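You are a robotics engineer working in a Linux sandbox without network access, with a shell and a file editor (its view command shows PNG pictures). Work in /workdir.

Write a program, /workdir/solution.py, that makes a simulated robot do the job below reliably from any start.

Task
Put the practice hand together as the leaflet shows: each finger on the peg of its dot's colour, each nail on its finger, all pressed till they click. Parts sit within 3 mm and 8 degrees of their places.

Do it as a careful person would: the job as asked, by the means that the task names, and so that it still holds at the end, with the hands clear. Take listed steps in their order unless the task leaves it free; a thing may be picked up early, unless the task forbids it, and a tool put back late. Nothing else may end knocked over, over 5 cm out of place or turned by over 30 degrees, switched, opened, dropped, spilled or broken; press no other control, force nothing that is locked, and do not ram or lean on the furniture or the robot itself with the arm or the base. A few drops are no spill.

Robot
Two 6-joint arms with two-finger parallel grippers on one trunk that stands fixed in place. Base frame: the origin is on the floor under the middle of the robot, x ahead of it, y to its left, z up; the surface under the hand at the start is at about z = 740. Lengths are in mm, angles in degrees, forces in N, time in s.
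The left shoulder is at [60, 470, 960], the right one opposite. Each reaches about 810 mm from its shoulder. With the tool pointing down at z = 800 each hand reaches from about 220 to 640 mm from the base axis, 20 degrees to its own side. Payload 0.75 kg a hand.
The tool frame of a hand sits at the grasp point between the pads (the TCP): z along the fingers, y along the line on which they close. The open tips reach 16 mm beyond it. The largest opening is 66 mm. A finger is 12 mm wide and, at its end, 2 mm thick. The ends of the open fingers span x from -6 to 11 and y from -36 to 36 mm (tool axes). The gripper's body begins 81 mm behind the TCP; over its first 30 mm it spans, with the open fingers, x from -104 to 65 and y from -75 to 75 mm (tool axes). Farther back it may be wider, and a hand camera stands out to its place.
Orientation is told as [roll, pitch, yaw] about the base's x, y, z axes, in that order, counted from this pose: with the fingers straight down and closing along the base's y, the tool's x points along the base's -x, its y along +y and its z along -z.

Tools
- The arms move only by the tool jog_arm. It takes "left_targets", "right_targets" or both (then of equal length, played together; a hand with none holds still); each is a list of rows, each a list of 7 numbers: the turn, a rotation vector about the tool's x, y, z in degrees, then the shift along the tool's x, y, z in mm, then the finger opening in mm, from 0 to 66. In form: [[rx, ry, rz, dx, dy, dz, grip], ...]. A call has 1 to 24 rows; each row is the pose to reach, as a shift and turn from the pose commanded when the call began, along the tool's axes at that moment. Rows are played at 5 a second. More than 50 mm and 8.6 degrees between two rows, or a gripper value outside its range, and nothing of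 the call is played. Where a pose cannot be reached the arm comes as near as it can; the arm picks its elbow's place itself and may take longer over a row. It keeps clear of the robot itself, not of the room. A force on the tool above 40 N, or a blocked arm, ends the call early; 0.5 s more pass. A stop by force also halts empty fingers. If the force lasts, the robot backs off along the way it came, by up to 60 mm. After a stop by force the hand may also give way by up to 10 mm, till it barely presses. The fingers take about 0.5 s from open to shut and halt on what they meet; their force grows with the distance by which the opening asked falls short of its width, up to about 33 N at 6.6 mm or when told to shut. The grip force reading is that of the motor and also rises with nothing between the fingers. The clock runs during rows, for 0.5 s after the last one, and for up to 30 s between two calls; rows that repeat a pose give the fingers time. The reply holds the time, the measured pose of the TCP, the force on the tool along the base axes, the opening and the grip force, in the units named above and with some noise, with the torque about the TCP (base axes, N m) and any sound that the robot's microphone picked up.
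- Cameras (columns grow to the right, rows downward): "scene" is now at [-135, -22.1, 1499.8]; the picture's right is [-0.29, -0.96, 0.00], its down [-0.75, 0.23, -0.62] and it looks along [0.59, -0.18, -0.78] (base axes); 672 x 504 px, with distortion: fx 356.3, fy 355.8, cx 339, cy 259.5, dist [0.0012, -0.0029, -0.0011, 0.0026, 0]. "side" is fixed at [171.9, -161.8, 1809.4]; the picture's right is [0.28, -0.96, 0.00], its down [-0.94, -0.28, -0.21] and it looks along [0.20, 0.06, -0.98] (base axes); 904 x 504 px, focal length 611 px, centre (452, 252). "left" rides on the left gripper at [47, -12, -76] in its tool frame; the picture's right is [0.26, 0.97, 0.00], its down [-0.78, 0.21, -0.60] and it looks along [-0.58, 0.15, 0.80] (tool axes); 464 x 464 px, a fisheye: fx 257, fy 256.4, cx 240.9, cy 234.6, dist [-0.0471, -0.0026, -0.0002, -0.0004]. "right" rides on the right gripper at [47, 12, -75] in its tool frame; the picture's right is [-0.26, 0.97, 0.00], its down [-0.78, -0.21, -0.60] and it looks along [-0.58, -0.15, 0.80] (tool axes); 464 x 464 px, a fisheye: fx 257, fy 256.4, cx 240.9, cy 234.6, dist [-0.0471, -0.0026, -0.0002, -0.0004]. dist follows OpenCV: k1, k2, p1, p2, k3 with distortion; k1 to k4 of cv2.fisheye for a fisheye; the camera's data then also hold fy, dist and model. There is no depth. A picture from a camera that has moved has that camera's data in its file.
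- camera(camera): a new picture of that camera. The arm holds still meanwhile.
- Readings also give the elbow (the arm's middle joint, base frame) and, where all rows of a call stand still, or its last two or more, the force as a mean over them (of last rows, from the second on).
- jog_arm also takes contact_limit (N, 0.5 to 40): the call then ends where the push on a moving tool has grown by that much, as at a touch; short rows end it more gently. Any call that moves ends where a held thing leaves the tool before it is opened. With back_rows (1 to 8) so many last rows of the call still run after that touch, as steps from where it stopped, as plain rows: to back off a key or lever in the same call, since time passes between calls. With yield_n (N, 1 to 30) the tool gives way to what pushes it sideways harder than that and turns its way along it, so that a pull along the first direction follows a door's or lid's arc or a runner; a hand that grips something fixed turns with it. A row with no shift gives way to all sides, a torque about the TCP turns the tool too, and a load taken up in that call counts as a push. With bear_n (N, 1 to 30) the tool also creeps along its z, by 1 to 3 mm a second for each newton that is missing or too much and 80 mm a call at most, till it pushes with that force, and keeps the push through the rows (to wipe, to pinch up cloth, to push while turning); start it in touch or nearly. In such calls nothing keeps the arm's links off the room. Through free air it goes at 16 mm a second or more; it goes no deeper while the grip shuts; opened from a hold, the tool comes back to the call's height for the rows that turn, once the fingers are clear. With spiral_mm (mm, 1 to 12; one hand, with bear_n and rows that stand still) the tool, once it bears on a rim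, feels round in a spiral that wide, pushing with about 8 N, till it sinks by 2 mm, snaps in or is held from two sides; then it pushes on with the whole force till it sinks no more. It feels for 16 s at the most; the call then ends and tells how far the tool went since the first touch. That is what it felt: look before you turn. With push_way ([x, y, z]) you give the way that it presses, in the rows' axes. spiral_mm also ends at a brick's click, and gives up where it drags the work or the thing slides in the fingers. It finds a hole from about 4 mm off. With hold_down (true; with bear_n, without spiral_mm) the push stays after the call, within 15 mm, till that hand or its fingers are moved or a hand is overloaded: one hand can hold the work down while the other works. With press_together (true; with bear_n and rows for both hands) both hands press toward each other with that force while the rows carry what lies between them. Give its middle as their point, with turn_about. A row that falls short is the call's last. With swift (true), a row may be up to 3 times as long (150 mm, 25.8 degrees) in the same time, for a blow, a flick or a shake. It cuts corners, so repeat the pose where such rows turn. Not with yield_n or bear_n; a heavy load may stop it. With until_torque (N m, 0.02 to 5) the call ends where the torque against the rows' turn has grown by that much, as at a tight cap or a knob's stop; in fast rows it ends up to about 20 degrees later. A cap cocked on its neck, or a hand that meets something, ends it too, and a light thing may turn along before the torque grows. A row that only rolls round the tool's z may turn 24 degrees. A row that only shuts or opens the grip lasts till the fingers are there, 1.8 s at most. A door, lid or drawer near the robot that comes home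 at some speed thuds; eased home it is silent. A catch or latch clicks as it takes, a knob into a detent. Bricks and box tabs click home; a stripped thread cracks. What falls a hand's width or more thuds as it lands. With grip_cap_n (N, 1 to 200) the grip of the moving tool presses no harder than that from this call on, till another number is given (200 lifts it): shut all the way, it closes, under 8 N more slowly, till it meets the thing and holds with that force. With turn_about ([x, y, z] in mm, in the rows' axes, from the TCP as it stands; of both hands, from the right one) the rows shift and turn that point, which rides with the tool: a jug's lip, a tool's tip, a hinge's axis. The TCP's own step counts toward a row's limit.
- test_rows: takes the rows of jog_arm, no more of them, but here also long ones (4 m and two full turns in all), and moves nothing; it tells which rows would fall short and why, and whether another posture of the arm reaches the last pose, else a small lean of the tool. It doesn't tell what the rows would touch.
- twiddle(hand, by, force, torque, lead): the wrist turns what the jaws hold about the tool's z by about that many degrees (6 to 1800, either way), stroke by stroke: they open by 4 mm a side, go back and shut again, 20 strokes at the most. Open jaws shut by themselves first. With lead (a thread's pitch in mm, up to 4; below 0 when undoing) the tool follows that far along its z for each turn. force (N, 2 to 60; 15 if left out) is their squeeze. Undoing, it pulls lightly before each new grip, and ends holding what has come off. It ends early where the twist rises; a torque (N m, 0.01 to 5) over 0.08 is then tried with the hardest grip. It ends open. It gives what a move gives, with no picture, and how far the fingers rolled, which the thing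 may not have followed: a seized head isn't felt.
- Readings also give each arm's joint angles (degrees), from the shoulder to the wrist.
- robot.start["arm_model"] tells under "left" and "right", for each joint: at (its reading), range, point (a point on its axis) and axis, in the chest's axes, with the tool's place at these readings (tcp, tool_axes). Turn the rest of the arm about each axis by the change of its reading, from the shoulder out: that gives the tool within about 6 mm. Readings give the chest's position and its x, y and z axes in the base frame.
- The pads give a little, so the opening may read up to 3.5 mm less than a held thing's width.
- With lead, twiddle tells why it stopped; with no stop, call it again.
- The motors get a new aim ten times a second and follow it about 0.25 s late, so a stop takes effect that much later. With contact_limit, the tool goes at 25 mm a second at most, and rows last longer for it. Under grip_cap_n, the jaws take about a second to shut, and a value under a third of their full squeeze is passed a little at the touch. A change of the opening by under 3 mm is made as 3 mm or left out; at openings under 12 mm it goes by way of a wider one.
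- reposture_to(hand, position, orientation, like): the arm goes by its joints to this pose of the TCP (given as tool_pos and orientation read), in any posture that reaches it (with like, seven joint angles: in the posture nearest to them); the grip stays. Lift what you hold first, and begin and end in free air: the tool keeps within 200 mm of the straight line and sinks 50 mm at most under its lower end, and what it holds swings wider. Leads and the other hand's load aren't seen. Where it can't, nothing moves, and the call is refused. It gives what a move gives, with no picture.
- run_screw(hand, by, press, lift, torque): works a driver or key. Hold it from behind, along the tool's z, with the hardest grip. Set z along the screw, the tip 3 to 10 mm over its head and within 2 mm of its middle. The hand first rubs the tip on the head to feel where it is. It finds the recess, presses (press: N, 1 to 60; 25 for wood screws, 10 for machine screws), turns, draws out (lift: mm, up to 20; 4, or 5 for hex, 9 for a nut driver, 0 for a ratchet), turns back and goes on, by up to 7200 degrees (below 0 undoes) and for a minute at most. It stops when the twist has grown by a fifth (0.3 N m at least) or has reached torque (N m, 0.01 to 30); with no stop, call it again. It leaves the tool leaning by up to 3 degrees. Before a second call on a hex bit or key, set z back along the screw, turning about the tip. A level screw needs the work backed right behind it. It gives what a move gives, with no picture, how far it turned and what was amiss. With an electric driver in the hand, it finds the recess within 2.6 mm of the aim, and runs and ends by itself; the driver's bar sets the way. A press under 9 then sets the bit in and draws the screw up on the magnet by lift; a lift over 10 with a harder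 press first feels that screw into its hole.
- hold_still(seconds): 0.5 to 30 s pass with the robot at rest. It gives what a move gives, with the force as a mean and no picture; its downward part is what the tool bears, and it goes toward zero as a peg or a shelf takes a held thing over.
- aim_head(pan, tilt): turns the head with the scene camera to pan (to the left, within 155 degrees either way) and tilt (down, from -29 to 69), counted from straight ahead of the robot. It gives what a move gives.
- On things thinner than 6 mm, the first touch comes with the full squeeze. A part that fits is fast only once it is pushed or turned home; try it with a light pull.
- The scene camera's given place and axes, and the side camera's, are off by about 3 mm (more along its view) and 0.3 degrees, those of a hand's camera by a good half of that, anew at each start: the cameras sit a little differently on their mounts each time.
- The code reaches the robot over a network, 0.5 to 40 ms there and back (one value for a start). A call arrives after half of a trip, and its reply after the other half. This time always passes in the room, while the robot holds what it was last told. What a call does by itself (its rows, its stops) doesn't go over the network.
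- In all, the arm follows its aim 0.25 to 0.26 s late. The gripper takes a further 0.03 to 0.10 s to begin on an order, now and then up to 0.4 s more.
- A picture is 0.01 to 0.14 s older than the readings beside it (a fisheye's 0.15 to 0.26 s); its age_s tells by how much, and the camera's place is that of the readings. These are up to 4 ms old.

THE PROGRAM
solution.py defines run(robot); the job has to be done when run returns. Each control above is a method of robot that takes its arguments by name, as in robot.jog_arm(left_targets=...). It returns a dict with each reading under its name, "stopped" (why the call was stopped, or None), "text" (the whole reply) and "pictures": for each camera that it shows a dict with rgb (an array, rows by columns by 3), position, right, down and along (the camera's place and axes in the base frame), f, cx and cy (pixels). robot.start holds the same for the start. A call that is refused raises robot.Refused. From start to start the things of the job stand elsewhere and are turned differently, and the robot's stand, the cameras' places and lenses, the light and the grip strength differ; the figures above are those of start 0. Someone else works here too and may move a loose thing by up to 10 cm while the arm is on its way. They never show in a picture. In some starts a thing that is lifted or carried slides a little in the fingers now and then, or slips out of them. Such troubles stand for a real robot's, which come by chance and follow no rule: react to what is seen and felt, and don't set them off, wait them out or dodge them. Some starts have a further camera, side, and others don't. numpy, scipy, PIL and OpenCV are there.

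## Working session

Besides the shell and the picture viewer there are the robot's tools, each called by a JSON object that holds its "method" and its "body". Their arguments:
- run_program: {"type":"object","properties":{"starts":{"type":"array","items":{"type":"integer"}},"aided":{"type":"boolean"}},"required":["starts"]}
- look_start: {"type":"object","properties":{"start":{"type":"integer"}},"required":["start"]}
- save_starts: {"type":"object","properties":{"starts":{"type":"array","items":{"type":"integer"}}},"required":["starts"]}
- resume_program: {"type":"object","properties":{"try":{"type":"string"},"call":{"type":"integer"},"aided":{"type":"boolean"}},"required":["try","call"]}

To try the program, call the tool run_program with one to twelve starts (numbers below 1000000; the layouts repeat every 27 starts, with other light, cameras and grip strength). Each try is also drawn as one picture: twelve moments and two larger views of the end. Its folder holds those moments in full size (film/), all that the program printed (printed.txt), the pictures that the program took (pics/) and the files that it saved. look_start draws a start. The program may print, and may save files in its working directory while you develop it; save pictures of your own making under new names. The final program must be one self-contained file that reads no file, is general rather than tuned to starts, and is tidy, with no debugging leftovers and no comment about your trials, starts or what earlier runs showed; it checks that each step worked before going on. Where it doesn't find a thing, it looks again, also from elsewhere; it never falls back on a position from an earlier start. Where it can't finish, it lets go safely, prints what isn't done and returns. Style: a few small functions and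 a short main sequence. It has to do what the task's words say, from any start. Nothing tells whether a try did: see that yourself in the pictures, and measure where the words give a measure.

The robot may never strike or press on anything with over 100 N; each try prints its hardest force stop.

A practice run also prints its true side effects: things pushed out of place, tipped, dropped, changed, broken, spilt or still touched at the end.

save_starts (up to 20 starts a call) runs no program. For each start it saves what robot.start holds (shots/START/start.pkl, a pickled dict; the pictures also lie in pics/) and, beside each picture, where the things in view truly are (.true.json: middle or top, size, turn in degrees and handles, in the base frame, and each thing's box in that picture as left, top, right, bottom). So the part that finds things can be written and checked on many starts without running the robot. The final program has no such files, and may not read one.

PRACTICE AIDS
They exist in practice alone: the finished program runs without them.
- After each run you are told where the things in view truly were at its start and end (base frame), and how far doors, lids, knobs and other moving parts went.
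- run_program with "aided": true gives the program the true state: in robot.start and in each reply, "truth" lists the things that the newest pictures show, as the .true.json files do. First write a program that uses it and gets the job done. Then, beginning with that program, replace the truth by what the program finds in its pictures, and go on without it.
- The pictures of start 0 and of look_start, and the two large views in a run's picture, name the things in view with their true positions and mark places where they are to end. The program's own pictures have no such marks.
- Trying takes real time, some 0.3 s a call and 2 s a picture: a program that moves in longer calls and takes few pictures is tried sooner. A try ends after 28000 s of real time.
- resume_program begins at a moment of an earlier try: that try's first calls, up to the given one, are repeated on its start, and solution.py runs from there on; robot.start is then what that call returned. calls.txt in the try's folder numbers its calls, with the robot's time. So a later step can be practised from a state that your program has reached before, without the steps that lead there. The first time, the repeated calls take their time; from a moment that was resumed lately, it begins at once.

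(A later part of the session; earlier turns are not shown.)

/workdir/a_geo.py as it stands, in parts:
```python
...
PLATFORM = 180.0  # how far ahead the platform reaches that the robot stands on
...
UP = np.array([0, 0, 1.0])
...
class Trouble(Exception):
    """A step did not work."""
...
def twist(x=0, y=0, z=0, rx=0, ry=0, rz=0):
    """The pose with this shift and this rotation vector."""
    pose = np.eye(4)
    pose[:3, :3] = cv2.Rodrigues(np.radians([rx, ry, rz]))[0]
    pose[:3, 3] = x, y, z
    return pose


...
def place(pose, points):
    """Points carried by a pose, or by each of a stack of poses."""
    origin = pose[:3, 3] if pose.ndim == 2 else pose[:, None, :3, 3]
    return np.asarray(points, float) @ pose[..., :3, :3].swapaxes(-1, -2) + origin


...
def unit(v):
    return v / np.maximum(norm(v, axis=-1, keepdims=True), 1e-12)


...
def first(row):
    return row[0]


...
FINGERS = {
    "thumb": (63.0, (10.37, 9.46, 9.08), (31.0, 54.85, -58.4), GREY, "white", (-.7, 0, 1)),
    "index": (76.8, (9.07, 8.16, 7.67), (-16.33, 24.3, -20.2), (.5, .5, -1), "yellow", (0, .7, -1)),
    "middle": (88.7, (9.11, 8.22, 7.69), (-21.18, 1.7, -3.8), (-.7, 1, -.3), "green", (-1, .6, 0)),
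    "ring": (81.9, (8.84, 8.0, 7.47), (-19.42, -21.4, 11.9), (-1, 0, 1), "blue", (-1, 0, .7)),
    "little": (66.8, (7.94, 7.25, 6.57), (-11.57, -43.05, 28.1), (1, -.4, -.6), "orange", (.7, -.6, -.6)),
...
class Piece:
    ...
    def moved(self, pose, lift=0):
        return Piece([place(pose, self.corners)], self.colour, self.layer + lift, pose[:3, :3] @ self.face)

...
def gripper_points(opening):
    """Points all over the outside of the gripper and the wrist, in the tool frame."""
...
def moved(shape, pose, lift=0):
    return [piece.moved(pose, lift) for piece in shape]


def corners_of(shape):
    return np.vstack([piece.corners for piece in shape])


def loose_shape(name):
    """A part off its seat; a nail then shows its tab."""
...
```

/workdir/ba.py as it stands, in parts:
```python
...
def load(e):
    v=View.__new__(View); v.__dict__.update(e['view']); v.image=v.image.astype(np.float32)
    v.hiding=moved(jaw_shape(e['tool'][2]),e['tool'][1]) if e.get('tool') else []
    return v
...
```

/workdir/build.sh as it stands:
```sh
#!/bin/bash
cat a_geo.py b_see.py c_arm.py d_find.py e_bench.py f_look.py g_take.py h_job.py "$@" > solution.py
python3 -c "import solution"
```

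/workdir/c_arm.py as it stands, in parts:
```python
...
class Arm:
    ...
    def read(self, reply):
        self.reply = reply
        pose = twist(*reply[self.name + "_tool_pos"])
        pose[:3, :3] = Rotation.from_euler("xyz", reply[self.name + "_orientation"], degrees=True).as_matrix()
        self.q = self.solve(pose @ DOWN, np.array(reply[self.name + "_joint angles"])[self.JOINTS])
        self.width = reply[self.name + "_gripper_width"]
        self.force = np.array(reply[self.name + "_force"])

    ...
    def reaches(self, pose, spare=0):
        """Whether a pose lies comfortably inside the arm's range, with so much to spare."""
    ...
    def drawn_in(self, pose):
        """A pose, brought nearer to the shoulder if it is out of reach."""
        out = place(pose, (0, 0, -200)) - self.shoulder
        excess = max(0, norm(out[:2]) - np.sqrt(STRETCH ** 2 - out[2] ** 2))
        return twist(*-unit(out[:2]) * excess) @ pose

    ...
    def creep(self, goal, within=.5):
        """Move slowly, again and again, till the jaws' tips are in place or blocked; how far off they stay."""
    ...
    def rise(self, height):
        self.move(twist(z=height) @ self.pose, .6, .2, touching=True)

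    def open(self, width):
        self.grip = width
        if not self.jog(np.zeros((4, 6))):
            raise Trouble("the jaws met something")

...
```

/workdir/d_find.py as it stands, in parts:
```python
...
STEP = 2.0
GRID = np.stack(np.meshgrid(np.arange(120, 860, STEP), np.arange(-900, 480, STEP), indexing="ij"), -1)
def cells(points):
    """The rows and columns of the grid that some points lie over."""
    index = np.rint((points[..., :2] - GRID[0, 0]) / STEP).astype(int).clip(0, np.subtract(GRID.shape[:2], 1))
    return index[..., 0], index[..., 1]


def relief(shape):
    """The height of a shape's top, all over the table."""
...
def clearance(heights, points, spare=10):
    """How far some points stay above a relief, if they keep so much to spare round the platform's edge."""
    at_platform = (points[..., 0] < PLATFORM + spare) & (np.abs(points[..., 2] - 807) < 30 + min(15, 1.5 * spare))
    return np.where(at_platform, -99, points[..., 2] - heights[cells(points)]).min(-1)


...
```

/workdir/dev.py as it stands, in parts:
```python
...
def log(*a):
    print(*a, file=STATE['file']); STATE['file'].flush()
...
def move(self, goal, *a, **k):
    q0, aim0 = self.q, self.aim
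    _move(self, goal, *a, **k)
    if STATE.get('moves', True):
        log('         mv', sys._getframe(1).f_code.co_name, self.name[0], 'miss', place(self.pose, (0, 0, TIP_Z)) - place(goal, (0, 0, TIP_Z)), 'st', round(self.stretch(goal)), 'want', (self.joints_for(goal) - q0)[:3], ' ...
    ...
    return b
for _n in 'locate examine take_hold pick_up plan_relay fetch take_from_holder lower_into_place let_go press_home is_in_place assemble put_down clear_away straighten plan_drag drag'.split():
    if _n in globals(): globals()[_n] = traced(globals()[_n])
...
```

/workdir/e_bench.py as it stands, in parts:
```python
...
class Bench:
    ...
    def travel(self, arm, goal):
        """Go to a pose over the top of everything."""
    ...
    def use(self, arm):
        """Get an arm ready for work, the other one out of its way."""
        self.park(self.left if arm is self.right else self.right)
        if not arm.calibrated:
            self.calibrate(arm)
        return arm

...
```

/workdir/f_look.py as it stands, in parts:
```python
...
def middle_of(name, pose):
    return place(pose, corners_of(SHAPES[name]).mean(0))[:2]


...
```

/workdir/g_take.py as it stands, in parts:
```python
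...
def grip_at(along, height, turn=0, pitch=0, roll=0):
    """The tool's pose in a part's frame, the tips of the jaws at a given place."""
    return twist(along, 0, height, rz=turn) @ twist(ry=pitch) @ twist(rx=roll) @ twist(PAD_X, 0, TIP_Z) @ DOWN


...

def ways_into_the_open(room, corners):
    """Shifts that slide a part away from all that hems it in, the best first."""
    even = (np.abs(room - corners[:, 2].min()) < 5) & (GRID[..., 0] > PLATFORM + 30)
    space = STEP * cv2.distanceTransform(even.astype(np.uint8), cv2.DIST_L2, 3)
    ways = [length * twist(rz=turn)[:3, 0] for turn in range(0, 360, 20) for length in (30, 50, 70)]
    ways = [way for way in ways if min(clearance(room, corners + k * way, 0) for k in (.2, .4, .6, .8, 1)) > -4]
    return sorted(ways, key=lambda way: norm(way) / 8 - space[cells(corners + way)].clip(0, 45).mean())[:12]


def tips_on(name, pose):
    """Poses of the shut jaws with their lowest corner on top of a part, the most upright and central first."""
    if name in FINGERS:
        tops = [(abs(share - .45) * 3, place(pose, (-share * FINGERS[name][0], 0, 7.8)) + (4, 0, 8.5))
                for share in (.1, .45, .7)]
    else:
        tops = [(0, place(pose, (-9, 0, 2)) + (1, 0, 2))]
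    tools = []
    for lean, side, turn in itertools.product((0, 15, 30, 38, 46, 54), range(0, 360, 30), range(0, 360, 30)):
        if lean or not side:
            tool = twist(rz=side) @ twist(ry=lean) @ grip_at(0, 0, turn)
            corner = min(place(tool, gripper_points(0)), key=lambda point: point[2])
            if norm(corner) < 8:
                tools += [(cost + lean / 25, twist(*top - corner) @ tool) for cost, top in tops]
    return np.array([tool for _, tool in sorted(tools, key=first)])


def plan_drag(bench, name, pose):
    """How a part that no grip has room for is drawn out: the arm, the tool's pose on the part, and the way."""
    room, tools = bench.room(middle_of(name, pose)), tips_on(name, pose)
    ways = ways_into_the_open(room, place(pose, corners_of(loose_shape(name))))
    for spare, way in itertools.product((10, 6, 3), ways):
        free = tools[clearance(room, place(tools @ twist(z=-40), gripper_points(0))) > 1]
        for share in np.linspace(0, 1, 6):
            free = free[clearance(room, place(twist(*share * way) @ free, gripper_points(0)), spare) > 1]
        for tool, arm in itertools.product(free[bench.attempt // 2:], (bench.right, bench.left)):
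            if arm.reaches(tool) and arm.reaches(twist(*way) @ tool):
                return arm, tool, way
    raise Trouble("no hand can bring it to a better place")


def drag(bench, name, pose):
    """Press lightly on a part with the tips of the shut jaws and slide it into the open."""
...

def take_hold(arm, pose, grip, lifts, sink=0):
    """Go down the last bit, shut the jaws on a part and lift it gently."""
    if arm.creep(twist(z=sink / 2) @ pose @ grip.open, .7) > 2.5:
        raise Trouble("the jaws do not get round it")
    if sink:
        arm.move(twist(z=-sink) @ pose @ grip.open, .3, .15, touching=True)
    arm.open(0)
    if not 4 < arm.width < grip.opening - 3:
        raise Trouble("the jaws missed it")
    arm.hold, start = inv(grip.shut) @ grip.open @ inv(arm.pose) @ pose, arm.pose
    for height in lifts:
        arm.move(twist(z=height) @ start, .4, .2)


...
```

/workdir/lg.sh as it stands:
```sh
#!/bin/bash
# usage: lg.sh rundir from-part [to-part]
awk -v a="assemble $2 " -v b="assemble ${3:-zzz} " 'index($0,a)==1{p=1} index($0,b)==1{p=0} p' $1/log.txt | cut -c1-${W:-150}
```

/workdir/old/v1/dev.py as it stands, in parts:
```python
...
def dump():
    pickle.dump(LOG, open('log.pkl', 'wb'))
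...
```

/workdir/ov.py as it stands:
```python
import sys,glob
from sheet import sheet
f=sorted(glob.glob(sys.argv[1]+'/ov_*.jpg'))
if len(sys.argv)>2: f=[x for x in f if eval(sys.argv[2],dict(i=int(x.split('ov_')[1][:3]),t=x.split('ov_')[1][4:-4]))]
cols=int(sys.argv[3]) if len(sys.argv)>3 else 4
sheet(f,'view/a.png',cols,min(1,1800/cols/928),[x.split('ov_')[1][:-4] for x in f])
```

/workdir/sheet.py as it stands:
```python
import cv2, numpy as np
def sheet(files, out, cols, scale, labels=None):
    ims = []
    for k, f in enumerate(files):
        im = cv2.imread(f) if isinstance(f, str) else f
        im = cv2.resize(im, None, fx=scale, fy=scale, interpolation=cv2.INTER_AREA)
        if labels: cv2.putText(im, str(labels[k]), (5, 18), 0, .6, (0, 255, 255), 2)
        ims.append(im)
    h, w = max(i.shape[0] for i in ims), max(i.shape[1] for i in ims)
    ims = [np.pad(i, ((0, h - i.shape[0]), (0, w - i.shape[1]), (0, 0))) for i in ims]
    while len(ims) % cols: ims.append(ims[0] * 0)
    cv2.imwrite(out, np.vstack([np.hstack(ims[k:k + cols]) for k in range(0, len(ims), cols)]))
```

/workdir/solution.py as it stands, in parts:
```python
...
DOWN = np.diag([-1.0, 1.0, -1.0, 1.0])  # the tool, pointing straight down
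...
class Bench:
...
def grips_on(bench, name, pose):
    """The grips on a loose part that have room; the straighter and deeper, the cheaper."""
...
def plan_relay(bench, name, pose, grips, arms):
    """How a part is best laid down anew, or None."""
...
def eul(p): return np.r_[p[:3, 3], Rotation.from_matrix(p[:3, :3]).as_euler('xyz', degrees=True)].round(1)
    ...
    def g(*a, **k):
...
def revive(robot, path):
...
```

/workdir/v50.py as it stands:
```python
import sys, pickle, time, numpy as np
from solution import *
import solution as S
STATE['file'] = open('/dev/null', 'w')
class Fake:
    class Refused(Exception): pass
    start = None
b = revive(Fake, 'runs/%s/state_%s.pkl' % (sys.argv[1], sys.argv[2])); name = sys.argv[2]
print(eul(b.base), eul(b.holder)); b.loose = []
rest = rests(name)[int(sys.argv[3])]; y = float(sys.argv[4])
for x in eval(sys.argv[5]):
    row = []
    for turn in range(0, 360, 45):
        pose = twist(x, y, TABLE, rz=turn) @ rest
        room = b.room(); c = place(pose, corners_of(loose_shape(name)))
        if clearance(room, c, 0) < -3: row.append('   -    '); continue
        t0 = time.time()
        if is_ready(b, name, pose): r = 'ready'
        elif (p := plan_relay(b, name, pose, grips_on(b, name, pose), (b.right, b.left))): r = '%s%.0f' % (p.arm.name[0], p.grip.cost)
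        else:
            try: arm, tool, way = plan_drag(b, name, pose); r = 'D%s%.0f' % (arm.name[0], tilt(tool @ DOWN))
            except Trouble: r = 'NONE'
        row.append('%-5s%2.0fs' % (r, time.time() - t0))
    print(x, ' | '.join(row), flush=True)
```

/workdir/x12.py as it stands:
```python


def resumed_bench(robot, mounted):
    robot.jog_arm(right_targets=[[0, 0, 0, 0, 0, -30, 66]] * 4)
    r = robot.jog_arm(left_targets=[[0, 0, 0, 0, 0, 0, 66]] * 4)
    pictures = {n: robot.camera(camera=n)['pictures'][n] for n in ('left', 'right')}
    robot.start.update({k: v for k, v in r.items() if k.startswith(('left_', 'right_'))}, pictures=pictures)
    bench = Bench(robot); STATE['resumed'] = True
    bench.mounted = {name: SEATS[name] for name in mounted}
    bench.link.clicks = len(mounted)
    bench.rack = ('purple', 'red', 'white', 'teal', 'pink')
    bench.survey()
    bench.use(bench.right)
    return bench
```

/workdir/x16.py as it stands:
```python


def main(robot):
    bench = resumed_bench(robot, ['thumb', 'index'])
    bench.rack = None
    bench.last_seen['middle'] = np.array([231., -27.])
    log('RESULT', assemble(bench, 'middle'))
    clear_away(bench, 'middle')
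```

```bash
cd /workdir && W=230 ./lg.sh runs/068_start2092 middle | grep -vE "find_hand|sight|miss \[.*hold" | sed -e 's/want.*//' | head -150
```

```text
assemble middle call 14 clock 329.1 real 196
         mv travel r miss [0.5  0.69 1.36] st 417 
   rectangle 250 0.3 [ 426. -246.  740.    0.    0.    0.]
   [7] survey base 0.99 n182 [1.15 0.65 0.   0.01 0.   0.4 ]
   rectangle 52 0.47 [ 506. -534.  740.    0.    0.    0.]
fetch middle call 17 clock 334.9 real 201
locate middle call 17 clock 334.9 real 201
         mv travel r miss [0.01 1.31 0.89] st 432 
  look_at [231. -27.] right
   [8] look other 0.50 n8 [0. 0. 0. 0. 0. 0.]
         mv travel r miss [-1.61  1.83 -1.76] st 417 
calibrate left call 20 clock 347.8 real 208
         mv travel l miss [-3.2  -0.27  0.6 ] st 585 
   [9] <genexpr> base 0.93 n318 [ 1.33  2.44  1.12  0.5  -2.01  1.9 ]
   [9] <genexpr> base 0.93 n318 [ 1.32  2.44  1.12  0.5  -2.01  1.9 ]
         mv travel l miss [ 0.65 -1.82  3.27] st 585 
   [10] <genexpr> base 0.90 n340 [-1.13  0.47  0.78  0.1   0.14 -0.1 ]
   [10] <genexpr> base 0.90 n340 [-1.12  0.47  0.78  0.1   0.14 -0.1 ]
         mv travel l miss [ 0.98 -0.62 -1.13] st 585 
   [11] <genexpr> base 0.89 n273 [ 3.05 -3.26 -2.28 -0.01  0.06 -0.07]
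   [11] <genexpr> base 0.88 n273 [ 3.05 -3.27 -2.28 -0.01  0.06 -0.07]
         mv travel l miss [-1.54  3.21 -4.28] st 585 
   [12] <genexpr> base 0.92 n336 [ 0.67  1.06  0.47  0.24  0.51 -0.11]
   [12] <genexpr> base 0.92 n336 [ 0.67  1.06  0.47  0.24  0.51 -0.11]
         mv travel l miss [ 0.21 -0.42 -0.3 ] st 424 
  look_at [416. 130.] left
   [13] look other 0.50 n8 [0. 0. 0. 0. 0. 0.]
   [13] read_dot little 0.99 n70 [-0.  0.  0.  0.  0.  0.]
   [13] read_dot ring 0.99 n100 [ 0.  0.  0.  0.  0. -0.]
         mv travel l miss [-1.   -1.14 -2.38] st 417 
         mv travel r miss [ 1.13 -0.09 -0.49] st 369 
  look_at [ 190. -102.] right
   [14] look other 0.50 n8 [0. 0. 0. 0. 0. 0.]
   [14] read_dot middle 0.99 n77 [-0.  0.  0.  0.  0.  0.]
   at [185.5 -61.5 739.7   0.    0.   93.8] [([184.0, -104.0, 748.0], 7.0, 0)]
plan_relay middle call 34 clock 373.9 real 227
drag middle call 34 clock 373.9 real 227
plan_drag middle call 34 clock 373.9 real 227
   dragplan right [202.1 -93.3 769.2  46.    0.   90. ] way [65.78 23.94  0.  ]
         mv travel r miss [ 0.48  0.52 -0.12] st 491 
         mv drag r miss [0.87 0.85 0.73] st 479 
         mv creep r miss [ 0.46  0.17 -0.09] st 475 
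         mv drag r miss [-0.51 -0.91  2.61] st 476 
         mv drag r miss [-2.2  -2.51 -1.3 ] st 536 
         mv rise r miss [-0.79 -1.77 -1.84] st 534 
locate middle call 41 clock 396.9 real 239
         mv travel r miss [1.17 1.13 1.34] st 389 
  look_at [254.19 -80.9 ] right
   [15] look other 0.50 n8 [0. 0. 0. 0. 0. 0.]
   [15] read_dot middle 0.99 n45 [0. 0. 0. 0. 0. 0.]
   at [189.  -53.6 742.1   0.    0.   97.9] [([190.0, -97.0, 748.0], 11.0, 0)]
plan_relay middle call 43 clock 400.8 real 242
drag middle call 43 clock 400.8 real 242
plan_drag middle call 43 clock 400.8 real 242
   dragplan right [205.1 -92.1 773.4  26.6  14.5  63.4] way [65.78 23.94  0.  ]
         mv travel r miss [1.2  1.66 4.36] st 462 
         mv drag r miss [0.86 0.49 1.07] st 453 
         mv creep r miss [0.15 0.21 0.39] st 450 
         mv drag r miss [-0.36 -0.59  1.06] st 451 
         mv drag r miss [-1.45 -2.14 -0.95] st 508 
         mv rise r miss [-1.23 -1.36 -2.09] st 507 
locate middle call 50 clock 422.1 real 252
         mv travel r miss [0.33 0.33 0.14] st 396 
  look_at [260.71 -72.66] right
   [16] look other 0.50 n8 [0. 0. 0. 0. 0. 0.]
         mv travel r miss [-0.24  0.2   0.82] st 417 
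         mv travel l miss [ 3.14 -2.22  1.98] st 424 
  look_at [416. 130.] left
   [17] look other 0.50 n8 [0. 0. 0. 0. 0. 0.]
   [17] read_dot little 0.99 n69 [-0.  0.  0.  0.  0. -0.]
   [17] read_dot ring 0.99 n100 [0. 0. 0. 0. 0. 0.]
         mv travel l miss [-1.83 -0.71 -1.17] st 417 
         mv travel r miss [0.61 0.11 0.62] st 374 
  look_at [196. -96.] right
   [18] look other 0.50 n8 [0. 0. 0. 0. 0. 0.]
   [18] read_dot middle 0.99 n76 [ 0. -0.  0.  0.  0.  0.]
   at [188.8 -52.9 741.1   0.    0.   97.7] [([190.0, -97.0, 748.0], 11.0, 0)]
plan_relay middle call 58 clock 447.7 real 267
drag middle call 58 clock 447.7 real 267
plan_drag middle call 58 clock 447.7 real 267
   dragplan right [204.8 -91.5 772.4  26.6  14.5  63.4] way [65.78 23.94  0.  ]
         mv travel r miss [1.45 2.28 5.15] st 462 
         mv drag r miss [ 0.74 -0.21 -0.06] st 453 
         mv creep r miss [-0.86 -0.58 -0.85] st 451 
         mv creep r miss [-1.34 -1.66 -0.37] st 451 
         mv creep r miss [-0.9  -0.8  -0.36] st 451 
         mv creep r miss [-0.33  0.05 -0.15] st 451 
         mv drag r miss [-0.77 -0.64  2.13] st 451 
         mv drag r miss [-1.13 -1.66 -1.25] st 509 
         mv rise r miss [-0.47 -0.81 -1.78] st 509 
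locate middle call 68 clock 475.1 real 279
         mv travel r miss [1.37 1.26 0.95] st 397 
  look_at [260.4  -72.02] right
   [19] look other 0.50 n8 [0. 0. 0. 0. 0. 0.]
         mv travel r miss [0.65 0.37 0.59] st 417 
         mv travel l miss [ 0.18 -0.92  0.38] st 424 
  look_at [416. 130.] left
   [20] look other 0.50 n8 [0. 0. 0. 0. 0. 0.]
   [20] read_dot little 0.99 n70 [0. 0. 0. 0. 0. 0.]
   [20] read_dot ring 0.99 n100 [-0. -0.  0.  0.  0.  0.]
         mv travel l miss [-0.97 -0.88 -0.65] st 417 
         mv travel r miss [0.93 0.8  0.69] st 366 
  look_at [ 196. -106.] right
   [21] look other 0.50 n8 [0. 0. 0. 0. 0. 0.]
   [21] read_dot middle 0.99 n73 [ 0.  0.  0.  0.  0. -0.]
   at [186.3 -50.6 741.    0.    0.  100.7] [([189.0, -94.0, 748.0], 14.0, 0)]
plan_relay middle call 76 clock 500.7 real 294
drag middle call 76 clock 500.7 real 294
plan_drag middle call 76 clock 500.7 real 294
   dragplan right [204.4 -88.9 772.3  26.6  14.5  63.4] way [65.78 23.94  0.  ]
         mv travel r miss [1.85 2.22 5.65] st 464 
         mv drag r miss [-0.29  0.45 -0.17] st 455 
         mv creep r miss [1.13 0.17 0.45] st 453 
         mv creep r miss [ 0.14  0.42 -0.22] st 453 
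         mv drag r miss [0.01 0.6  1.86] st 453 
         mv drag r miss [-1.57 -1.   -1.06] st 510 
         mv rise r miss [-0.96 -2.31 -2.71] st 510 
locate middle call 84 clock 525.0 real 304
         mv travel r miss [ 0.33  0.57 -0.71] st 399 
  look_at [260.18 -69.41] right
   [22] look other 0.50 n8 [0. 0. 0. 0. 0. 0.]
         mv travel r miss [-0.47 -0.59  1.  ] st 417 
         mv travel l miss [ 1.72 -1.59  1.49] st 424 
  look_at [416. 130.] left
   [23] look other 0.50 n8 [0. 0. 0. 0. 0. 0.]
   [23] read_dot little 0.99 n69 [ 0. -0.  0.  0.  0.  0.]
   [23] read_dot ring 0.99 n100 [-0.  0.  0.  0.  0.  0.]
         mv travel l miss [-1.92 -1.06 -1.08] st 417 
         mv travel r miss [-0.51  0.27 -0.24] st 360 
  look_at [ 198. -114.] right
   [24] look other 0.50 n8 [0. 0. 0. 0. 0. 0.]
   [24] read_dot middle 0.99 n71 [0. 0. 0. 0. 0. 0.]
   at [186.4 -51.  741.1   0.    0.  100.6] [([189.0, -94.0, 748.0], 14.0, 0)]
plan_relay middle call 92 clock 550.7 real 320
drag middle call 92 clock 550.7 real 320
plan_drag middle call 92 clock 550.7 real 320
   dragplan right [204.4 -89.2 772.4  26.6  14.5  63.4] way [65.78 23.94  0.  ]
         mv travel r miss [1.   0.66 3.48] st 464 
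         mv drag r miss [ 0.52 -0.23  0.29] st 455 
         mv creep r miss [-0.07  0.32  0.02] st 453 
         mv drag r miss [0.52 0.38 1.69] st 453 
         mv drag r miss [-1.38 -1.54 -0.53] st 510 
         mv rise r miss [-1.27 -2.1  -3.2 ] st 509 
locate middle call 99 clock 573.1 real 329
         mv travel r miss [ 0.38  0.63 -1.  ] st 398 
  look_at [260.22 -69.78] right
   [25] look other 0.50 n8 [0. 0. 0. 0. 0. 0.]
         mv travel r miss [0.92 0.12 1.84] st 417 
         mv travel l miss [ 0.98 -1.42  1.66] st 424 
  look_at [416. 130.] left
```

```bash
cd /workdir && grep -E "^   at|dragplan|   plan |TROUBLE|width|RESULT|heard" runs/068_start2092/log.txt | cut -c1-200; python3 ov.py runs/068_start2092 "i in (14,15,18,21)" 4
```

```text
   at [185.5 -61.5 739.7   0.    0.   93.8] [([184.0, -104.0, 748.0], 7.0, 0)]
   dragplan right [202.1 -93.3 769.2  46.    0.   90. ] way [65.78 23.94  0.  ]
   at [189.  -53.6 742.1   0.    0.   97.9] [([190.0, -97.0, 748.0], 11.0, 0)]
   dragplan right [205.1 -92.1 773.4  26.6  14.5  63.4] way [65.78 23.94  0.  ]
   at [188.8 -52.9 741.1   0.    0.   97.7] [([190.0, -97.0, 748.0], 11.0, 0)]
   dragplan right [204.8 -91.5 772.4  26.6  14.5  63.4] way [65.78 23.94  0.  ]
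   at [186.3 -50.6 741.    0.    0.  100.7] [([189.0, -94.0, 748.0], 14.0, 0)]
   dragplan right [204.4 -88.9 772.3  26.6  14.5  63.4] way [65.78 23.94  0.  ]
   at [186.4 -51.  741.1   0.    0.  100.6] [([189.0, -94.0, 748.0], 14.0, 0)]
   dragplan right [204.4 -89.2 772.4  26.6  14.5  63.4] way [65.78 23.94  0.  ]
   at [185.9 -51.  740.6   0.    0.  100.8] [([189.0, -95.0, 748.0], 14.0, 0)]
   dragplan right [204.1 -89.2 771.9  26.6  14.5  63.4] way [65.78 23.94  0.  ]
TROUBLE it does not come to lie well call 114
   at [185.6 -49.9 741.    0.    0.  101.3] [([189.0, -93.0, 748.0], 15.0, 0)]
   dragplan right [204.  -88.1 772.3  26.6  14.5  63.4] way [65.78 23.94  0.  ]
   at [190.1 -47.9 740.6   0.    0.  100.4] [([193.0, -91.0, 748.0], 14.0, 0)]
   dragplan right [207.8 -87.2 772.    0.   30.    0. ] way [65.78 23.94  0.  ]
   at [190.7 -47.1 741.3   0.    0.  100.4] [([194.0, -91.0, 748.0], 14.0, 0)]
   dragplan right [208.5 -86.4 772.6   0.   30.    0. ] way [65.78 23.94  0.  ]
   at [191.3 -46.9 741.2   0.    0.  100.3] [([194.0, -90.0, 748.0], 14.0, 0)]
   plan right cost 9.3 tool [ 208.6 -114.1  761.7   16.   -41.   130.3] open 32.5 release [333.6 -83.3 761.   -4.8 -39.1 133.5] lie [297.8 -21.6 740.    0.    0.  120. ]
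   width 15.2 off [ 1.48  0.46  0.48 -0.08 -0.22 -0.33]
TROUBLE it slipped out of the jaws call 195
   at [169.8 -87.6 740.2   0.    0.  128.9] [([191.0, -122.0, 748.0], 43.0, 0)]
   plan right cost 3.3 tool [ 216.  -142.3  760.     8.   -41.   128.9] open 30.0 release [333.7 -83.5 759.8  -2.5 -40.5 126.9] lie [297.8 -21.6 740.    0.    0.  120. ]
   width 15.5 off [ 0.08  0.58 -0.81 -0.24 -0.09 -0.16]
   at [293.8 -21.9 740.    0.    0.  125.2] [([314.0, -60.0, 748.0], 39.0, 0)]
   width 17.4 off [ 0.82  0.49  1.42  0.15  0.03 -0.04]
       266 ['press', 'press_home'] [388.9, -251.4, 787.1] F [-3.4, -2.3, 26.4] w 0.0 ['heard: snap']
RESULT True
```

```bash
cd /workdir && python3 - <<'E'
import glob, re, numpy as np
np.set_printoptions(precision=0, suppress=True)
n=0;seen=set();allseen=set()
for f in sorted(glob.glob('runs/04[5-9]*/log.txt')+glob.glob('runs/05[0-4]*/log.txt')):
    start=f.split('start')[1].split('/')[0]; allseen.add(start)
    last=None;pend=None;name=None
    for l in open(f):
        if l.startswith('locate'): name=l.split()[1]
        if l.startswith('   at ['):
            v=np.array([float(x) for x in l[7:l.index(']')].split()])
            if pend is not None and pend[0]==name:
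                if start not in seen and np.linalg.norm(v[:2]-pend[1][:2])>15: print(start,name,pend[1][[0,1,5]],v[[0,1,5]],'moved %.0f'%np.linalg.norm(v[:2]-pend[1][:2])); seen.add(start)
            pend=None; last=(name,v)
        if l.startswith('TROUBLE it is not where it was call'): pend=last
print(len(seen),len(allseen))
E
ls shots | wc -l
```

```text
2000 thumb [ 612.  123. -154.] [ 545.  135. -159.] moved 68
2009 index [ 395.  221. -146.] [ 496.  210. -140.] moved 101
2011 ring [ 296.  188. -146.] [ 266.  141. -145.] moved 55
2003 thumb [ 608. -100. -111.] [ 571.   -5. -121.] moved 102
2018 index [420.  42. 154.] [492.  79. 145.] moved 80
2025 thumb [377. 180. -93.] [369. 113. -94.] moved 67
2027 index [280.  -2. -90.] [332. -14. -86.] moved 53
2033 index [372. 177. -56.] [342. 241. -52.] moved 71
2042 thumb [553.  33.  90.] [600. 106.  79.] moved 87
2047 ring [332. 170. -61.] [328.  83. -67.] moved 87
2048 index [ 304.    1. -147.] [ 240.   32. -151.] moved 70
2053 thumb [310.  16. -61.] [408.  34. -41.] moved 100
2056 index [354. -15. -58.] [368.  65. -55.] moved 81
2059 ring [339.   2. 179.] [397.  11. 179.] moved 58
2066 thumb [290.  42.   0.] [323. 106.   8.] moved 71
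2067 middle [424.  42. 166.] [461. -20. 162.] moved 73
16 75
32
```

```bash
cd /workdir && ls shots | tr '\n' ' '; python3 - <<'E'
import json, glob, numpy as np
j=json.load(open('shots/2092/pics/000_scene.true.json')); print(str(j)[:600])
L={}
for d in glob.glob('shots/*'):
    s=int(d.split('/')[1])%27
    for f in glob.glob(d+'/pics/*.true.json'):
        t=json.load(open(f)); t=t if isinstance(t,list) else t.get('things',t)
        for o in t:
            L.setdefault(s,{})[o['name']]=o
print(len(L))
import pickle; pickle.dump(L,open('layouts.pkl','wb'))
P=np.array([o.get('centre',o.get('middle'))[:2] for s in L.values() for n,o in s.items() if 'finger' in n or 'thumb' in n]); print(len(P), np.sort(P[:,0])[:25])
r=np.random.default_rng(0); a=r.uniform(0,6.283,(2000,len(P))); d=r.uniform(50,100,a.shape); x=P[:,0]+d*np.cos(a)
print([(t,round((x<t).mean(),4)) for t in (150,160,170,180,190,200,210)])
E
```

```text
0 1 10 11 12 13 14 15 16 17 18 19 2 20 2092 2096 21 22 23 24 25 26 27 28 29 3 4 5 6 7 8 9 {'time_s': 0.0, 'things': [{'name': 'practice thumb', 'centre': [492.0, -49.0, 748.0], 'size': [63.0, 50.0, 17.0], 'yaw': 176.0, 'tilt': 0, 'foot_top_z': [740.0, 757.0], 'box': [295, 202, 313, 220]}, {'name': 'red false nail', 'centre': [492.0, -576.0, 768.0], 'size': [27.0, 24.0, 11.0], 'yaw': -31.0, 'tilt': 0, 'foot_top_z': [763.0, 774.0], 'box': [475, 173, 482, 181]}, {'name': 'practice index finger', 'centre': [490.0, 94.0, 748.0], 'size': [42.0, 77.0, 17.0], 'yaw': -177.0, 'tilt': 0, 'foot_top_z': [740.0, 757.0], 'box': [239, 215, 267, 224]}, {'name': 'pink false nail', 'centre': [490.0, 
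27
135 [226. 229. 231. 235. 235. 238. 238. 241. 242. 247. 248. 251. 254. 257.
 258. 263. 270. 275. 283. 284. 289. 291. 295. 300. 309.]
[(150, np.float64(0.0027)), (160, np.float64(0.006)), (170, np.float64(0.0116)), (180, np.float64(0.0186)), (190, np.float64(0.0276)), (200, np.float64(0.0366)), (210, np.float64(0.0458))]
```

```bash
cd /workdir && python3 - <<'E'
s = open('g_take.py').read()
a = s.index("def ways_into_the_open"); b = s.index("def take_hold(")
s = s[:a] + '''def ways_into_the_open(room, corners):
    """Shifts that slide a part away from all that hems it in, the best first."""
    even = (np.abs(room - corners[:, 2].min()) < 5) & (GRID[..., 0] > PLATFORM + 30)
    space = STEP * cv2.distanceTransform(even.astype(np.uint8), cv2.DIST_L2, 3)
    ways = [length * twist(rz=turn)[:3, 0] for turn in range(0, 360, 20) for length in (30, 60)]
    ways = [way for way in ways if min(clearance(room, corners + k * way, 0) for k in (.2, .4, .6, .8, 1)) > -4]
    return sorted(ways, key=lambda way: norm(way) / 8 - space[cells(corners + way)].clip(0, 45).mean())[:16]


def hooks():
    """Attitudes of the shut jaws, with their lowest corner at the origin; the most upright first."""
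    tools = [twist(rz=side) @ twist(ry=lean) @ grip_at(0, 0, turn) for lean in (0, 15, 30, 38, 46)
             for side in range(0, 360, 30 if lean else 360) for turn in range(0, 360, 30)]
    lowest = [min(place(tool, gripper_points(0)), key=lambda point: point[2]) for tool in tools]
    return np.array([twist(*-corner) @ tool for tool, corner in zip(tools, lowest) if norm(corner) < 8])


def plan_push(bench, name, pose):
    """How a part that no grip has room for is pushed out: the arm, the tool's pose behind the part, and the way."""
    middle, shape, attitudes = middle_of(name, pose), moved(loose_shape(name), pose), hooks()
    room, own, gripper = bench.room(middle), relief(shape), gripper_points(0)
    floor, ways = max(room[cells(middle)], corners_of(shape)[:, 2].min()), ways_into_the_open(room, corners_of(shape))
    for spare, height, way in itertools.product((8, 3), (7, 12) if name in FINGERS else (1.5,), ways):
        tips = [twist(*middle - back * unit(way[:2]), floor + height) for back in (16, 13, 10, 20, 8)]
        tools = np.vstack([tip @ attitudes for tip in tips])
        tools = tools[clearance(own, place(tools, gripper), spare) > 0]
        for share in np.linspace(0, 1, 6):
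            tools = tools[clearance(room, place(twist(*share * way) @ tools, gripper), spare) > 0]
        for tool, arm in itertools.product(tools[bench.attempt:], (bench.right, bench.left)):
            if arm.reaches(tool) and arm.reaches(twist(*way) @ tool):
                return arm, tool, way + unit(way) * norm(tool[:2, 3] - middle) * 0
    raise Trouble("no hand can bring it to a better place")


def push_out(bench, name, pose):
    """Set the tips of the shut jaws down behind a part and slide it into the open."""
    arm, tool, way = plan_push(bench, name, pose)
    bench.use(arm).grip = 0
    bench.travel(arm, arm.drawn_in(tool @ twist(z=-45)))
    arm.creep(tool @ twist(z=-15), 1)
    for shift in (0 * way, way):
        arm.move(twist(*shift - 2.5 * UP) @ tool, .6, .3, touching=True)
    bench.last_seen[name] = middle_of(name, pose) + way[:2] / 2
    arm.rise(15)


''' + s[b:]
s = s.replace("way + unit(way) * norm(tool[:2, 3] - middle) * 0", "way").replace("            drag(bench, name, pose)", "            push_out(bench, name, pose)")
open('g_take.py', 'w').write(s)
E
sed -i 's/plan_drag drag/plan_push push_out/; s/plan_drag/plan_push/' dev.py v50.py
./build.sh dev.py; python3 v50.py 064_start2089 middle 0 -60 "(150,160,170,175,180,184,190,200)" & python3 v50.py 064_start2089 purple 5 -348 "[160,170,175,180,190,200]" > o1.txt; wait; cat o1.txt
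```

```text
[ 422.4 -303.6  753.7    0.    -0.    -0.3] [ 348.8 -610.2  769.     0.     0.    15. ]
150 NONE  2s | NONE  2s | NONE  2s | NONE  2s | NONE  2s | NONE  2s | NONE  2s | NONE  2s
160 r2    0s | NONE  2s | NONE  2s | NONE  2s | NONE  2s | NONE  2s | NONE  2s | NONE  2s
170 r2    0s | NONE  2s | NONE  2s | NONE  2s | r2    0s | NONE  2s | NONE  2s | NONE  2s
175 r2    0s | r4    0s | NONE  2s | NONE  2s | r2    0s | NONE  2s | NONE  2s | r4    0s
180 r2    0s | r4    0s | NONE  2s | r5    0s | r2    0s | r4    0s | NONE  2s | r4    0s
184 r2    0s | r3    0s | NONE  2s | r4    0s | r2    0s | r4    0s | NONE  2s | r3    0s
190 r1    0s | r3    0s | Dr46  1s | r3    0s | r2    0s | l3    0s | Dr46  1s | r3    0s
200 r1    0s | r3    0s | Dr38  1s | r3    0s | r1    0s | r3    0s | Dr38  1s | r3    0s
[ 420.6 -305.3  754.2    0.1   -0.     0.3] [ 348.8 -610.2  769.     0.     0.    15. ]
160 NONE  1s | NONE  1s | NONE  1s | NONE  1s | NONE  1s | NONE  1s | NONE  1s | NONE  1s
170 NONE  1s | NONE  1s | NONE  1s | NONE  1s | NONE  1s | NONE  1s | NONE  1s | NONE  1s
175 Dr46  1s | Dr46  1s | Dr46  1s | Dr46  1s | Dr46  1s | Dr46  1s | Dr46  1s | Dr46  1s
180 Dr46  1s | Dr46  1s | Dr46  1s | Dr46  1s | Dr46  1s | Dr46  1s | Dr46  1s | Dr46  1s
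190 Dr38  1s | Dr38  1s | Dr38  1s | Dr38  1s | Dr46  1s | Dr46  1s | Dr46  1s | Dr46  1s
200 Dr38  0s | Dr38  1s | Dr30  1s | Dr38  0s | Dr38  0s | Dr46  0s | Dr38  0s | Dr38  0s
```

```bash
cd /workdir && python3 - <<'E'
s = open('g_take.py').read()
a = s.index("def plan_push"); b = s.index("def push_out(")
s = s[:a] + '''def plan_push(bench, name, pose):
    """How a part that no grip has room for is pushed out: the arm, the tool's pose behind the part, and the way."""
    middle, shape, attitudes = middle_of(name, pose), moved(loose_shape(name), pose), hooks()
    room, own, corners = bench.room(middle), relief(shape), corners_of(shape)
    floor, targets = max(room[cells(middle)], corners[:, 2].min()), [(middle, 1.5)]
    if name in FINGERS:
        targets = [(middle, 7), (place(pose, (14 - FINGERS[name][0], 0, 6))[:2], 8.5), (middle, 13)]
    for spare, (point, height), way in itertools.product((8, 2), targets, ways_into_the_open(room, corners)):
        tools = np.vstack([twist(*point - back * unit(way[:2]), floor + height) @ attitudes
                           for back in (16, 13, 10, 20, 8)])
        tools = tools[clearance(own, place(tools, gripper_points(0)), spare) > spare / 2 - 4]
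        for share in np.linspace(0, 1, 6):
            tools = tools[clearance(room, place(twist(*share * way) @ tools, gripper_points(0)), spare) > 0]
        for tool, arm in itertools.product(tools[bench.attempt:], (bench.right, bench.left)):
            if arm.reaches(tool) and arm.reaches(twist(*way) @ tool):
                return arm, tool, way
    raise Trouble("no hand can bring it to a better place")


''' + s[b:]
open('g_take.py', 'w').write(s)
E
./build.sh dev.py x12.py x16.py; python3 v50.py 064_start2089 middle 0 -60 "(160,170,175,180,184,190,200)"
```

```text
[ 422.4 -303.6  753.7    0.    -0.    -0.3] [ 348.8 -610.2  769.     0.     0.    15. ]
160 r2    0s | NONE  2s | NONE  2s | Dr46  2s | Dr38  2s | Dr46  2s | NONE  2s | NONE  2s
170 r2    0s | NONE  2s | NONE  2s | Dr46  2s | r2    0s | Dr46  2s | NONE  2s | NONE  2s
175 r2    0s | r4    0s | NONE  2s | Dr38  1s | r2    0s | Dr38  1s | NONE  2s | r4    0s
180 r2    0s | r4    0s | NONE  2s | r5    0s | r2    0s | r4    0s | NONE  2s | r4    0s
184 r2    0s | r3    0s | Dr46  2s | r4    0s | r2    0s | r4    0s | Dr46  2s | r3    0s
190 r1    0s | r3    0s | Dr46  2s | r3    0s | r2    0s | l3    0s | Dr38  2s | r3    0s
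200 r1    0s | r3    0s | Dr46  1s | r3    0s | r1    0s | r3    0s | Dr46  1s | r3    0s
```

{"method": "resume_program", "body": {"try": "065_start2092", "call": 168, "aided": true}}

```text
start 2092: the program ran to its end; ended at 2236 s after 850 calls; force stops 0; side effects: none; picture: runs/069_start2092/film.png
truly, at the start (base frame, mm): practice thumb middle [492.0, -49.0, 748.0], turned 176.0 degrees; red false nail middle [492.0, -576.0, 768.0], turned -31.0 degrees; practice index finger middle [490.0, 94.0, 748.0], turned -177.0 degrees; pink false nail middle [490.0, -457.0, 768.0], turned -69.0 degrees; practice middle finger middle [231.0, -27.0, 748.0], turned 8.0 degrees; white false nail middle [490.0, -537.0, 768.0], turned -85.0 degrees; practice ring finger middle [327.0, 211.0, 748.0], turned 112.0 degrees; purple false nail middle [491.0, -616.0, 768.0], turned -101.0 degrees; practice little finger middle [412.0, 128.0, 748.0], turned 126.0 degrees; teal false nail middle [491.0, -496.0, 768.0], turned -117.0 degrees; practice hand base middle [420.0, -250.0, 766.0], turned -90.0 degrees
truly, at the end (base frame, mm): practice thumb middle [436.0, -170.0, 762.0], turned -90.0 degrees; red false nail middle [492.0, -576.0, 768.0], turned -31.0 degrees; practice index finger middle [369.0, -213.0, 762.0], turned -90.0 degrees; pink false nail middle [490.0, -457.0, 768.0], turned -69.0 degrees; practice middle finger middle [158.0, -99.0, 748.0], turned -12.0 degrees; white false nail middle [490.0, -537.0, 768.0], turned -85.0 degrees; practice ring finger middle [327.0, 211.0, 748.0], turned 112.0 degrees; purple false nail middle [491.0, -616.0, 768.0], turned -101.0 degrees; practice little finger middle [412.0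, 128.0, 748.0], turned 126.0 degrees; teal false nail middle [491.0, -496.0, 768.0], turned -117.0 degrees; nail holder middle [496.0, -537.0, 755.0], turned -89.0 degrees
middle: it is not to be seen
middle: it is not to be seen
middle: it is not to be seen
middle: it is not to be seen
middle: it is not to be seen
middle: it is not to be seen
middle: it is not to be seen
middle: it is not to be seen
```

```bash
cd /workdir; W=230 ./lg.sh runs/069_start2092 middle | grep -vE "find_hand|sight|miss \[.*hold|genexpr" | sed -e 's/want.*//' | sed -n '18,60p'; grep -E "^   at|dragplan|   plan |TROUBLE|width|RESULT|heard" runs/069_start2092/log.txt | cut -c1-200 | head -20
```

```text
  look_at [416. 130.] left
   [13] look other 0.50 n8 [0. 0. 0. 0. 0. 0.]
   [13] read_dot little 0.99 n71 [0. 0. 0. 0. 0. 0.]
   [13] read_dot ring 0.99 n100 [ 0. -0.  0.  0.  0. -0.]
         mv travel l miss [-1.32 -1.79 -2.03] st 417 
         mv travel r miss [ 1.84 -0.08  0.58] st 369 
  look_at [ 188. -102.] right
   [14] look other 0.50 n8 [0. 0. 0. 0. 0. 0.]
   [14] read_dot middle 0.99 n77 [0. 0. 0. 0. 0. 0.]
   at [185.5 -60.4 740.8   0.    0.   93.8] [([184.0, -104.0, 748.0], 7.0, 0)]
plan_relay middle call 34 clock 373.9 real 66
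push_out middle call 34 clock 373.9 real 66
plan_push middle call 34 clock 373.9 real 66
   dragplan right [ 214.2 -115.7  760.3   41.9   21.1   68.1] way [-22.98  19.28   0.  ]
         mv travel r miss [-0.05  0.01 -0.96] st 485 
         mv creep r miss [ 0.71  0.34 -0.23] st 473 
         mv push_out r miss [-0.01 -0.39 -1.28] st 467 
         mv push_out r miss [-0.72 -1.45 -0.67] st 468 
       39 ['move', 'move'] [187.0, -105.8, 761.6] F [0.2, 0.0, -0.8] w 0.0 ['right hand out of reach, approached as far as the arm can: row 4 (row 4: the arm would meet the robo']
         mv rise r miss [ -0.44  -0.32 -14.49] st 465 
locate middle call 39 clock 391.1 real 80
         mv travel r miss [  0.35   1.01 -16.1 ] st 375 
         mv travel r miss [-0.33 -0.01 -0.15] st 375 
  look_at [176.91 -94.15] right
   [15] look other 0.50 n8 [0. 0. 0. 0. 0. 0.]
         mv travel r miss [0.64 0.35 0.95] st 417 
         mv travel l miss [ 0.8  -1.55  0.44] st 424 
  look_at [416. 130.] left
   [16] look other 0.50 n8 [0. 0. 0. 0. 0. 0.]
   [16] read_dot little 0.99 n70 [0. 0. 0. 0. 0. 0.]
   [16] read_dot ring 0.99 n100 [ 0.  0.  0.  0.  0. -0.]
         mv travel l miss [-0.37 -1.44 -1.72] st 417 
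         mv travel r miss [-0.18 -1.66 -0.68] st 393 
  look_at [176.91 -94.15] right
   [17] look other 0.50 n8 [0. 0. 0. 0. 0. 0.]
         mv travel r miss [ 0.1  -0.13  0.52] st 417 
         mv travel l miss [ 0.65 -1.71  0.14] st 475 
  look_at [416. 130.] left
   [18] look other 0.50 n8 [0. 0. 0. 0. 0. 0.]
   [18] read_dot little 0.99 n66 [ 0. -0.  0.  0.  0.  0.]
         mv travel l miss [ 1.18 -0.19  0.46] st 372 
  look_at [312. 198.] left
   [19] look other 0.50 n8 [0. 0. 0. 0. 0. 0.]
   at [185.5 -60.4 740.8   0.    0.   93.8] [([184.0, -104.0, 748.0], 7.0, 0)]
   dragplan right [ 214.2 -115.7  760.3   41.9   21.1   68.1] way [-22.98  19.28   0.  ]
TROUBLE it is not to be seen call 135
TROUBLE it is not to be seen call 230
TROUBLE it is not to be seen call 339
   at [ 400.9  102.3  740.3    0.     0.  -115.2] [([158.0, -99.0, 748.0], -12.0, 0)]
TROUBLE it is not to be seen call 445
TROUBLE it is not to be seen call 540
TROUBLE it is not to be seen call 649
   at [ 401.2  102.5  740.3    0.     0.  -115.2] [([158.0, -99.0, 748.0], -12.0, 0)]
TROUBLE it is not to be seen call 750
TROUBLE it is not to be seen call 845
RESULT False
```

```bash
cd /workdir && python3 - <<'E'
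s = open('g_take.py').read()
a = s.index("def ways_into_the_open"); b = s.index("def hooks(")
s = s[:a] + '''def ways_into_the_open(room, corners):
    """Shifts that slide a part away from all that hems it in, the best first."""
    even = (np.abs(room - corners[:, 2].min()) < 5) & (GRID[..., 0] > PLATFORM)
    space = STEP * cv2.distanceTransform(even.astype(np.uint8), cv2.DIST_L2, 3).clip(0, 30)
    ways = [length * twist(rz=turn)[:3, 0] for turn in range(0, 360, 20) for length in (30, 60)]
    gains = [(space[cells(corners + way)].mean() - space[cells(corners)].mean() - norm(way) / 8, way) for way in ways
             if min(clearance(room, corners + share * way, 0) for share in (.2, .4, .6, .8, 1)) > -4]
    return [way for gain, way in sorted(gains, key=first, reverse=True) if gain > 3]


''' + s[b:]
open('g_take.py', 'w').write(s)
E
sed -i "s/r = 'D%s%.0f' % (arm.name\[0\], tilt(tool @ DOWN))/r = 'D%.0f,%.0f,%.0f' % (tilt(tool @ DOWN), *way[:2])/; s/%-5s%2.0fs/%-11s%2.0fs/" v50.py
./build.sh dev.py x12.py x16.py; python3 v50.py 064_start2089 middle 0 -60 "(160,170,175,180,184,187,190,200)"; grep -h "would meet" runs/069_start2092/log.txt | head -3; grep -n "would meet" -r runs/069_start2092/calls.txt | head
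```

```text
[ 422.4 -303.6  753.7    0.    -0.    -0.3] [ 348.8 -610.2  769.     0.     0.    15. ]
160 r2          0s | NONE        2s | NONE        1s | NONE        2s | D38,30,52   2s | NONE        2s | NONE        1s | NONE        2s
170 r2          0s | NONE        2s | NONE        2s | D46,46,39   2s | r2          0s | D46,46,-39  2s | NONE        2s | NONE        2s
175 r2          0s | r4          0s | NONE        2s | D38,30,52   1s | r2          0s | D38,30,-52  1s | NONE        2s | r4          0s
180 r2          0s | r4          0s | NONE        2s | r5          0s | r2          0s | r4          0s | NONE        2s | r4          0s
184 r2          0s | r3          0s | NONE        2s | r4          0s | r2          0s | r4          0s | NONE        2s | r3          0s
187 r2          0s | r3          0s | D46,30,52   2s | r4          0s | r2          0s | l3          0s | D46,30,-52  2s | r3          0s
190 r1          0s | r3          0s | D46,60,0    2s | r3          0s | r2          0s | r3          0s | D46,60,0    2s | r3          0s
200 r1          0s | r3          0s | D46,30,52   1s | r3          0s | r1          0s | r3          0s | D46,30,-52  1s | r3          0s
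       39 ['move', 'move'] [187.0, -105.8, 761.6] F [0.2, 0.0, -0.8] w 0.0 ['right hand out of reach, approached as far as the arm can: row 4 (row 4: the arm would meet the robo']
```

```bash
cd /workdir && for r in 2080 2089; do grep -B3 "no hand can" runs/064_start$r/log.txt | grep "^   at" | head -4; done; cat > v52.py <<'E'
import sys, pickle, time, numpy as np
from solution import *
STATE['file'] = open('/dev/null', 'w')
class Fake:
    class Refused(Exception): pass
    start = None
for run, name in (('064_start2080', 'purple'), ('064_start2089', 'purple'), ('064_start2080', 'white')):
    b = revive(Fake, 'runs/%s/state_%s.pkl' % (run, name)); b.loose = []
    L = pickle.load(open('runs/%s/log.pkl' % run, 'rb'))
    ex = [e['examine'] for e in L if 'examine' in e and e['examine']['name'] == name and e['examine']['result'][1] is not None]
    for e in ex[-3:]:
        pose = e['result'][1]; b.base = e['base']
        grips = grips_on(b, name, pose)
        print(run, name, eul(pose), len(grips), sum(b.right.reaches(pose @ g.open) for g in grips), sum(b.left.reaches(pose @ g.open) for g in grips), plan_relay(b, name, pose, grips, (b.right, b.left)) is not None, end=' ')
        try: arm, tool, way = plan_push(b, name, pose); print(eul(tool @ DOWN), way)
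        except Trouble: print('no push')
E
python3 v52.py
```

```text
   at [ 465.4 -309.   752.    62.9    2.2   88.3] [([186.0, -198.0, 745.0], -91.0, 180)]
   at [ 465.4 -309.   752.    62.9    2.2   88.3] [([186.0, -198.0, 745.0], -91.0, 180)]
   at [ 221.7 -271.3  744.2  180.     0.   100.1] [([225.0, -279.0, 745.0], -158.0, 180)]
   at [ 221.7 -271.3  744.2  180.     0.   100.1] [([225.0, -279.0, 745.0], -158.0, 180)]
   at [ 286.2 -348.2  744.2 -180.     0.   101.9] [([285.0, -350.0, 745.0], -156.0, 180)]
   at [ 286.2 -348.2  744.2 -180.     0.   101.9] [([285.0, -350.0, 745.0], -156.0, 180)]
   at [ 286.3 -348.1  744.2  180.     0.   101.5] [([285.0, -350.0, 745.0], -156.0, 180)]
   at [ 286.3 -348.1  744.2  180.     0.   101.5] [([285.0, -350.0, 745.0], -156.0, 180)]
064_start2080 purple [ 221.4 -270.2  744.2  180.     0.   100.2] 4 0 0 False no push
064_start2080 purple [ 220.4 -272.1  744.2  180.     0.   100.7] 4 0 0 False no push
064_start2080 purple [ 221.1 -270.9  744.2  180.     0.   100.5] 4 0 0 False no push
064_start2089 purple [ 286.5 -348.3  744.2  180.     0.   101.3] 1 0 0 False [ 290.4 -340.4  757.7    0.    15.   -90. ] [-10.42 -59.09   0.  ]
064_start2089 purple [ 287.  -347.7  744.2  180.     0.   101.7] 0 0 0 False [ 291.4 -340.2  757.6    7.6   13.   -29.1] [-10.42 -59.09   0.  ]
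064_start2089 purple [ 285.9 -348.2  744.2  180.     0.   101.8] 2 0 0 False [ 289.8 -340.3  757.7    0.    15.   -90. ] [-10.42 -59.09   0.  ]
064_start2080 white [ 466.1 -343.   747.9  -57.6   -9.4  -94.9] 0 0 0 False no push
064_start2080 white [ 457.5 -313.   761.8   57.7   -8.7   94.6] 494 375 0 True no push
064_start2080 white [ 467.3 -342.8  747.8  -57.9   -8.7  -93.9] 0 0 0 False no push
```

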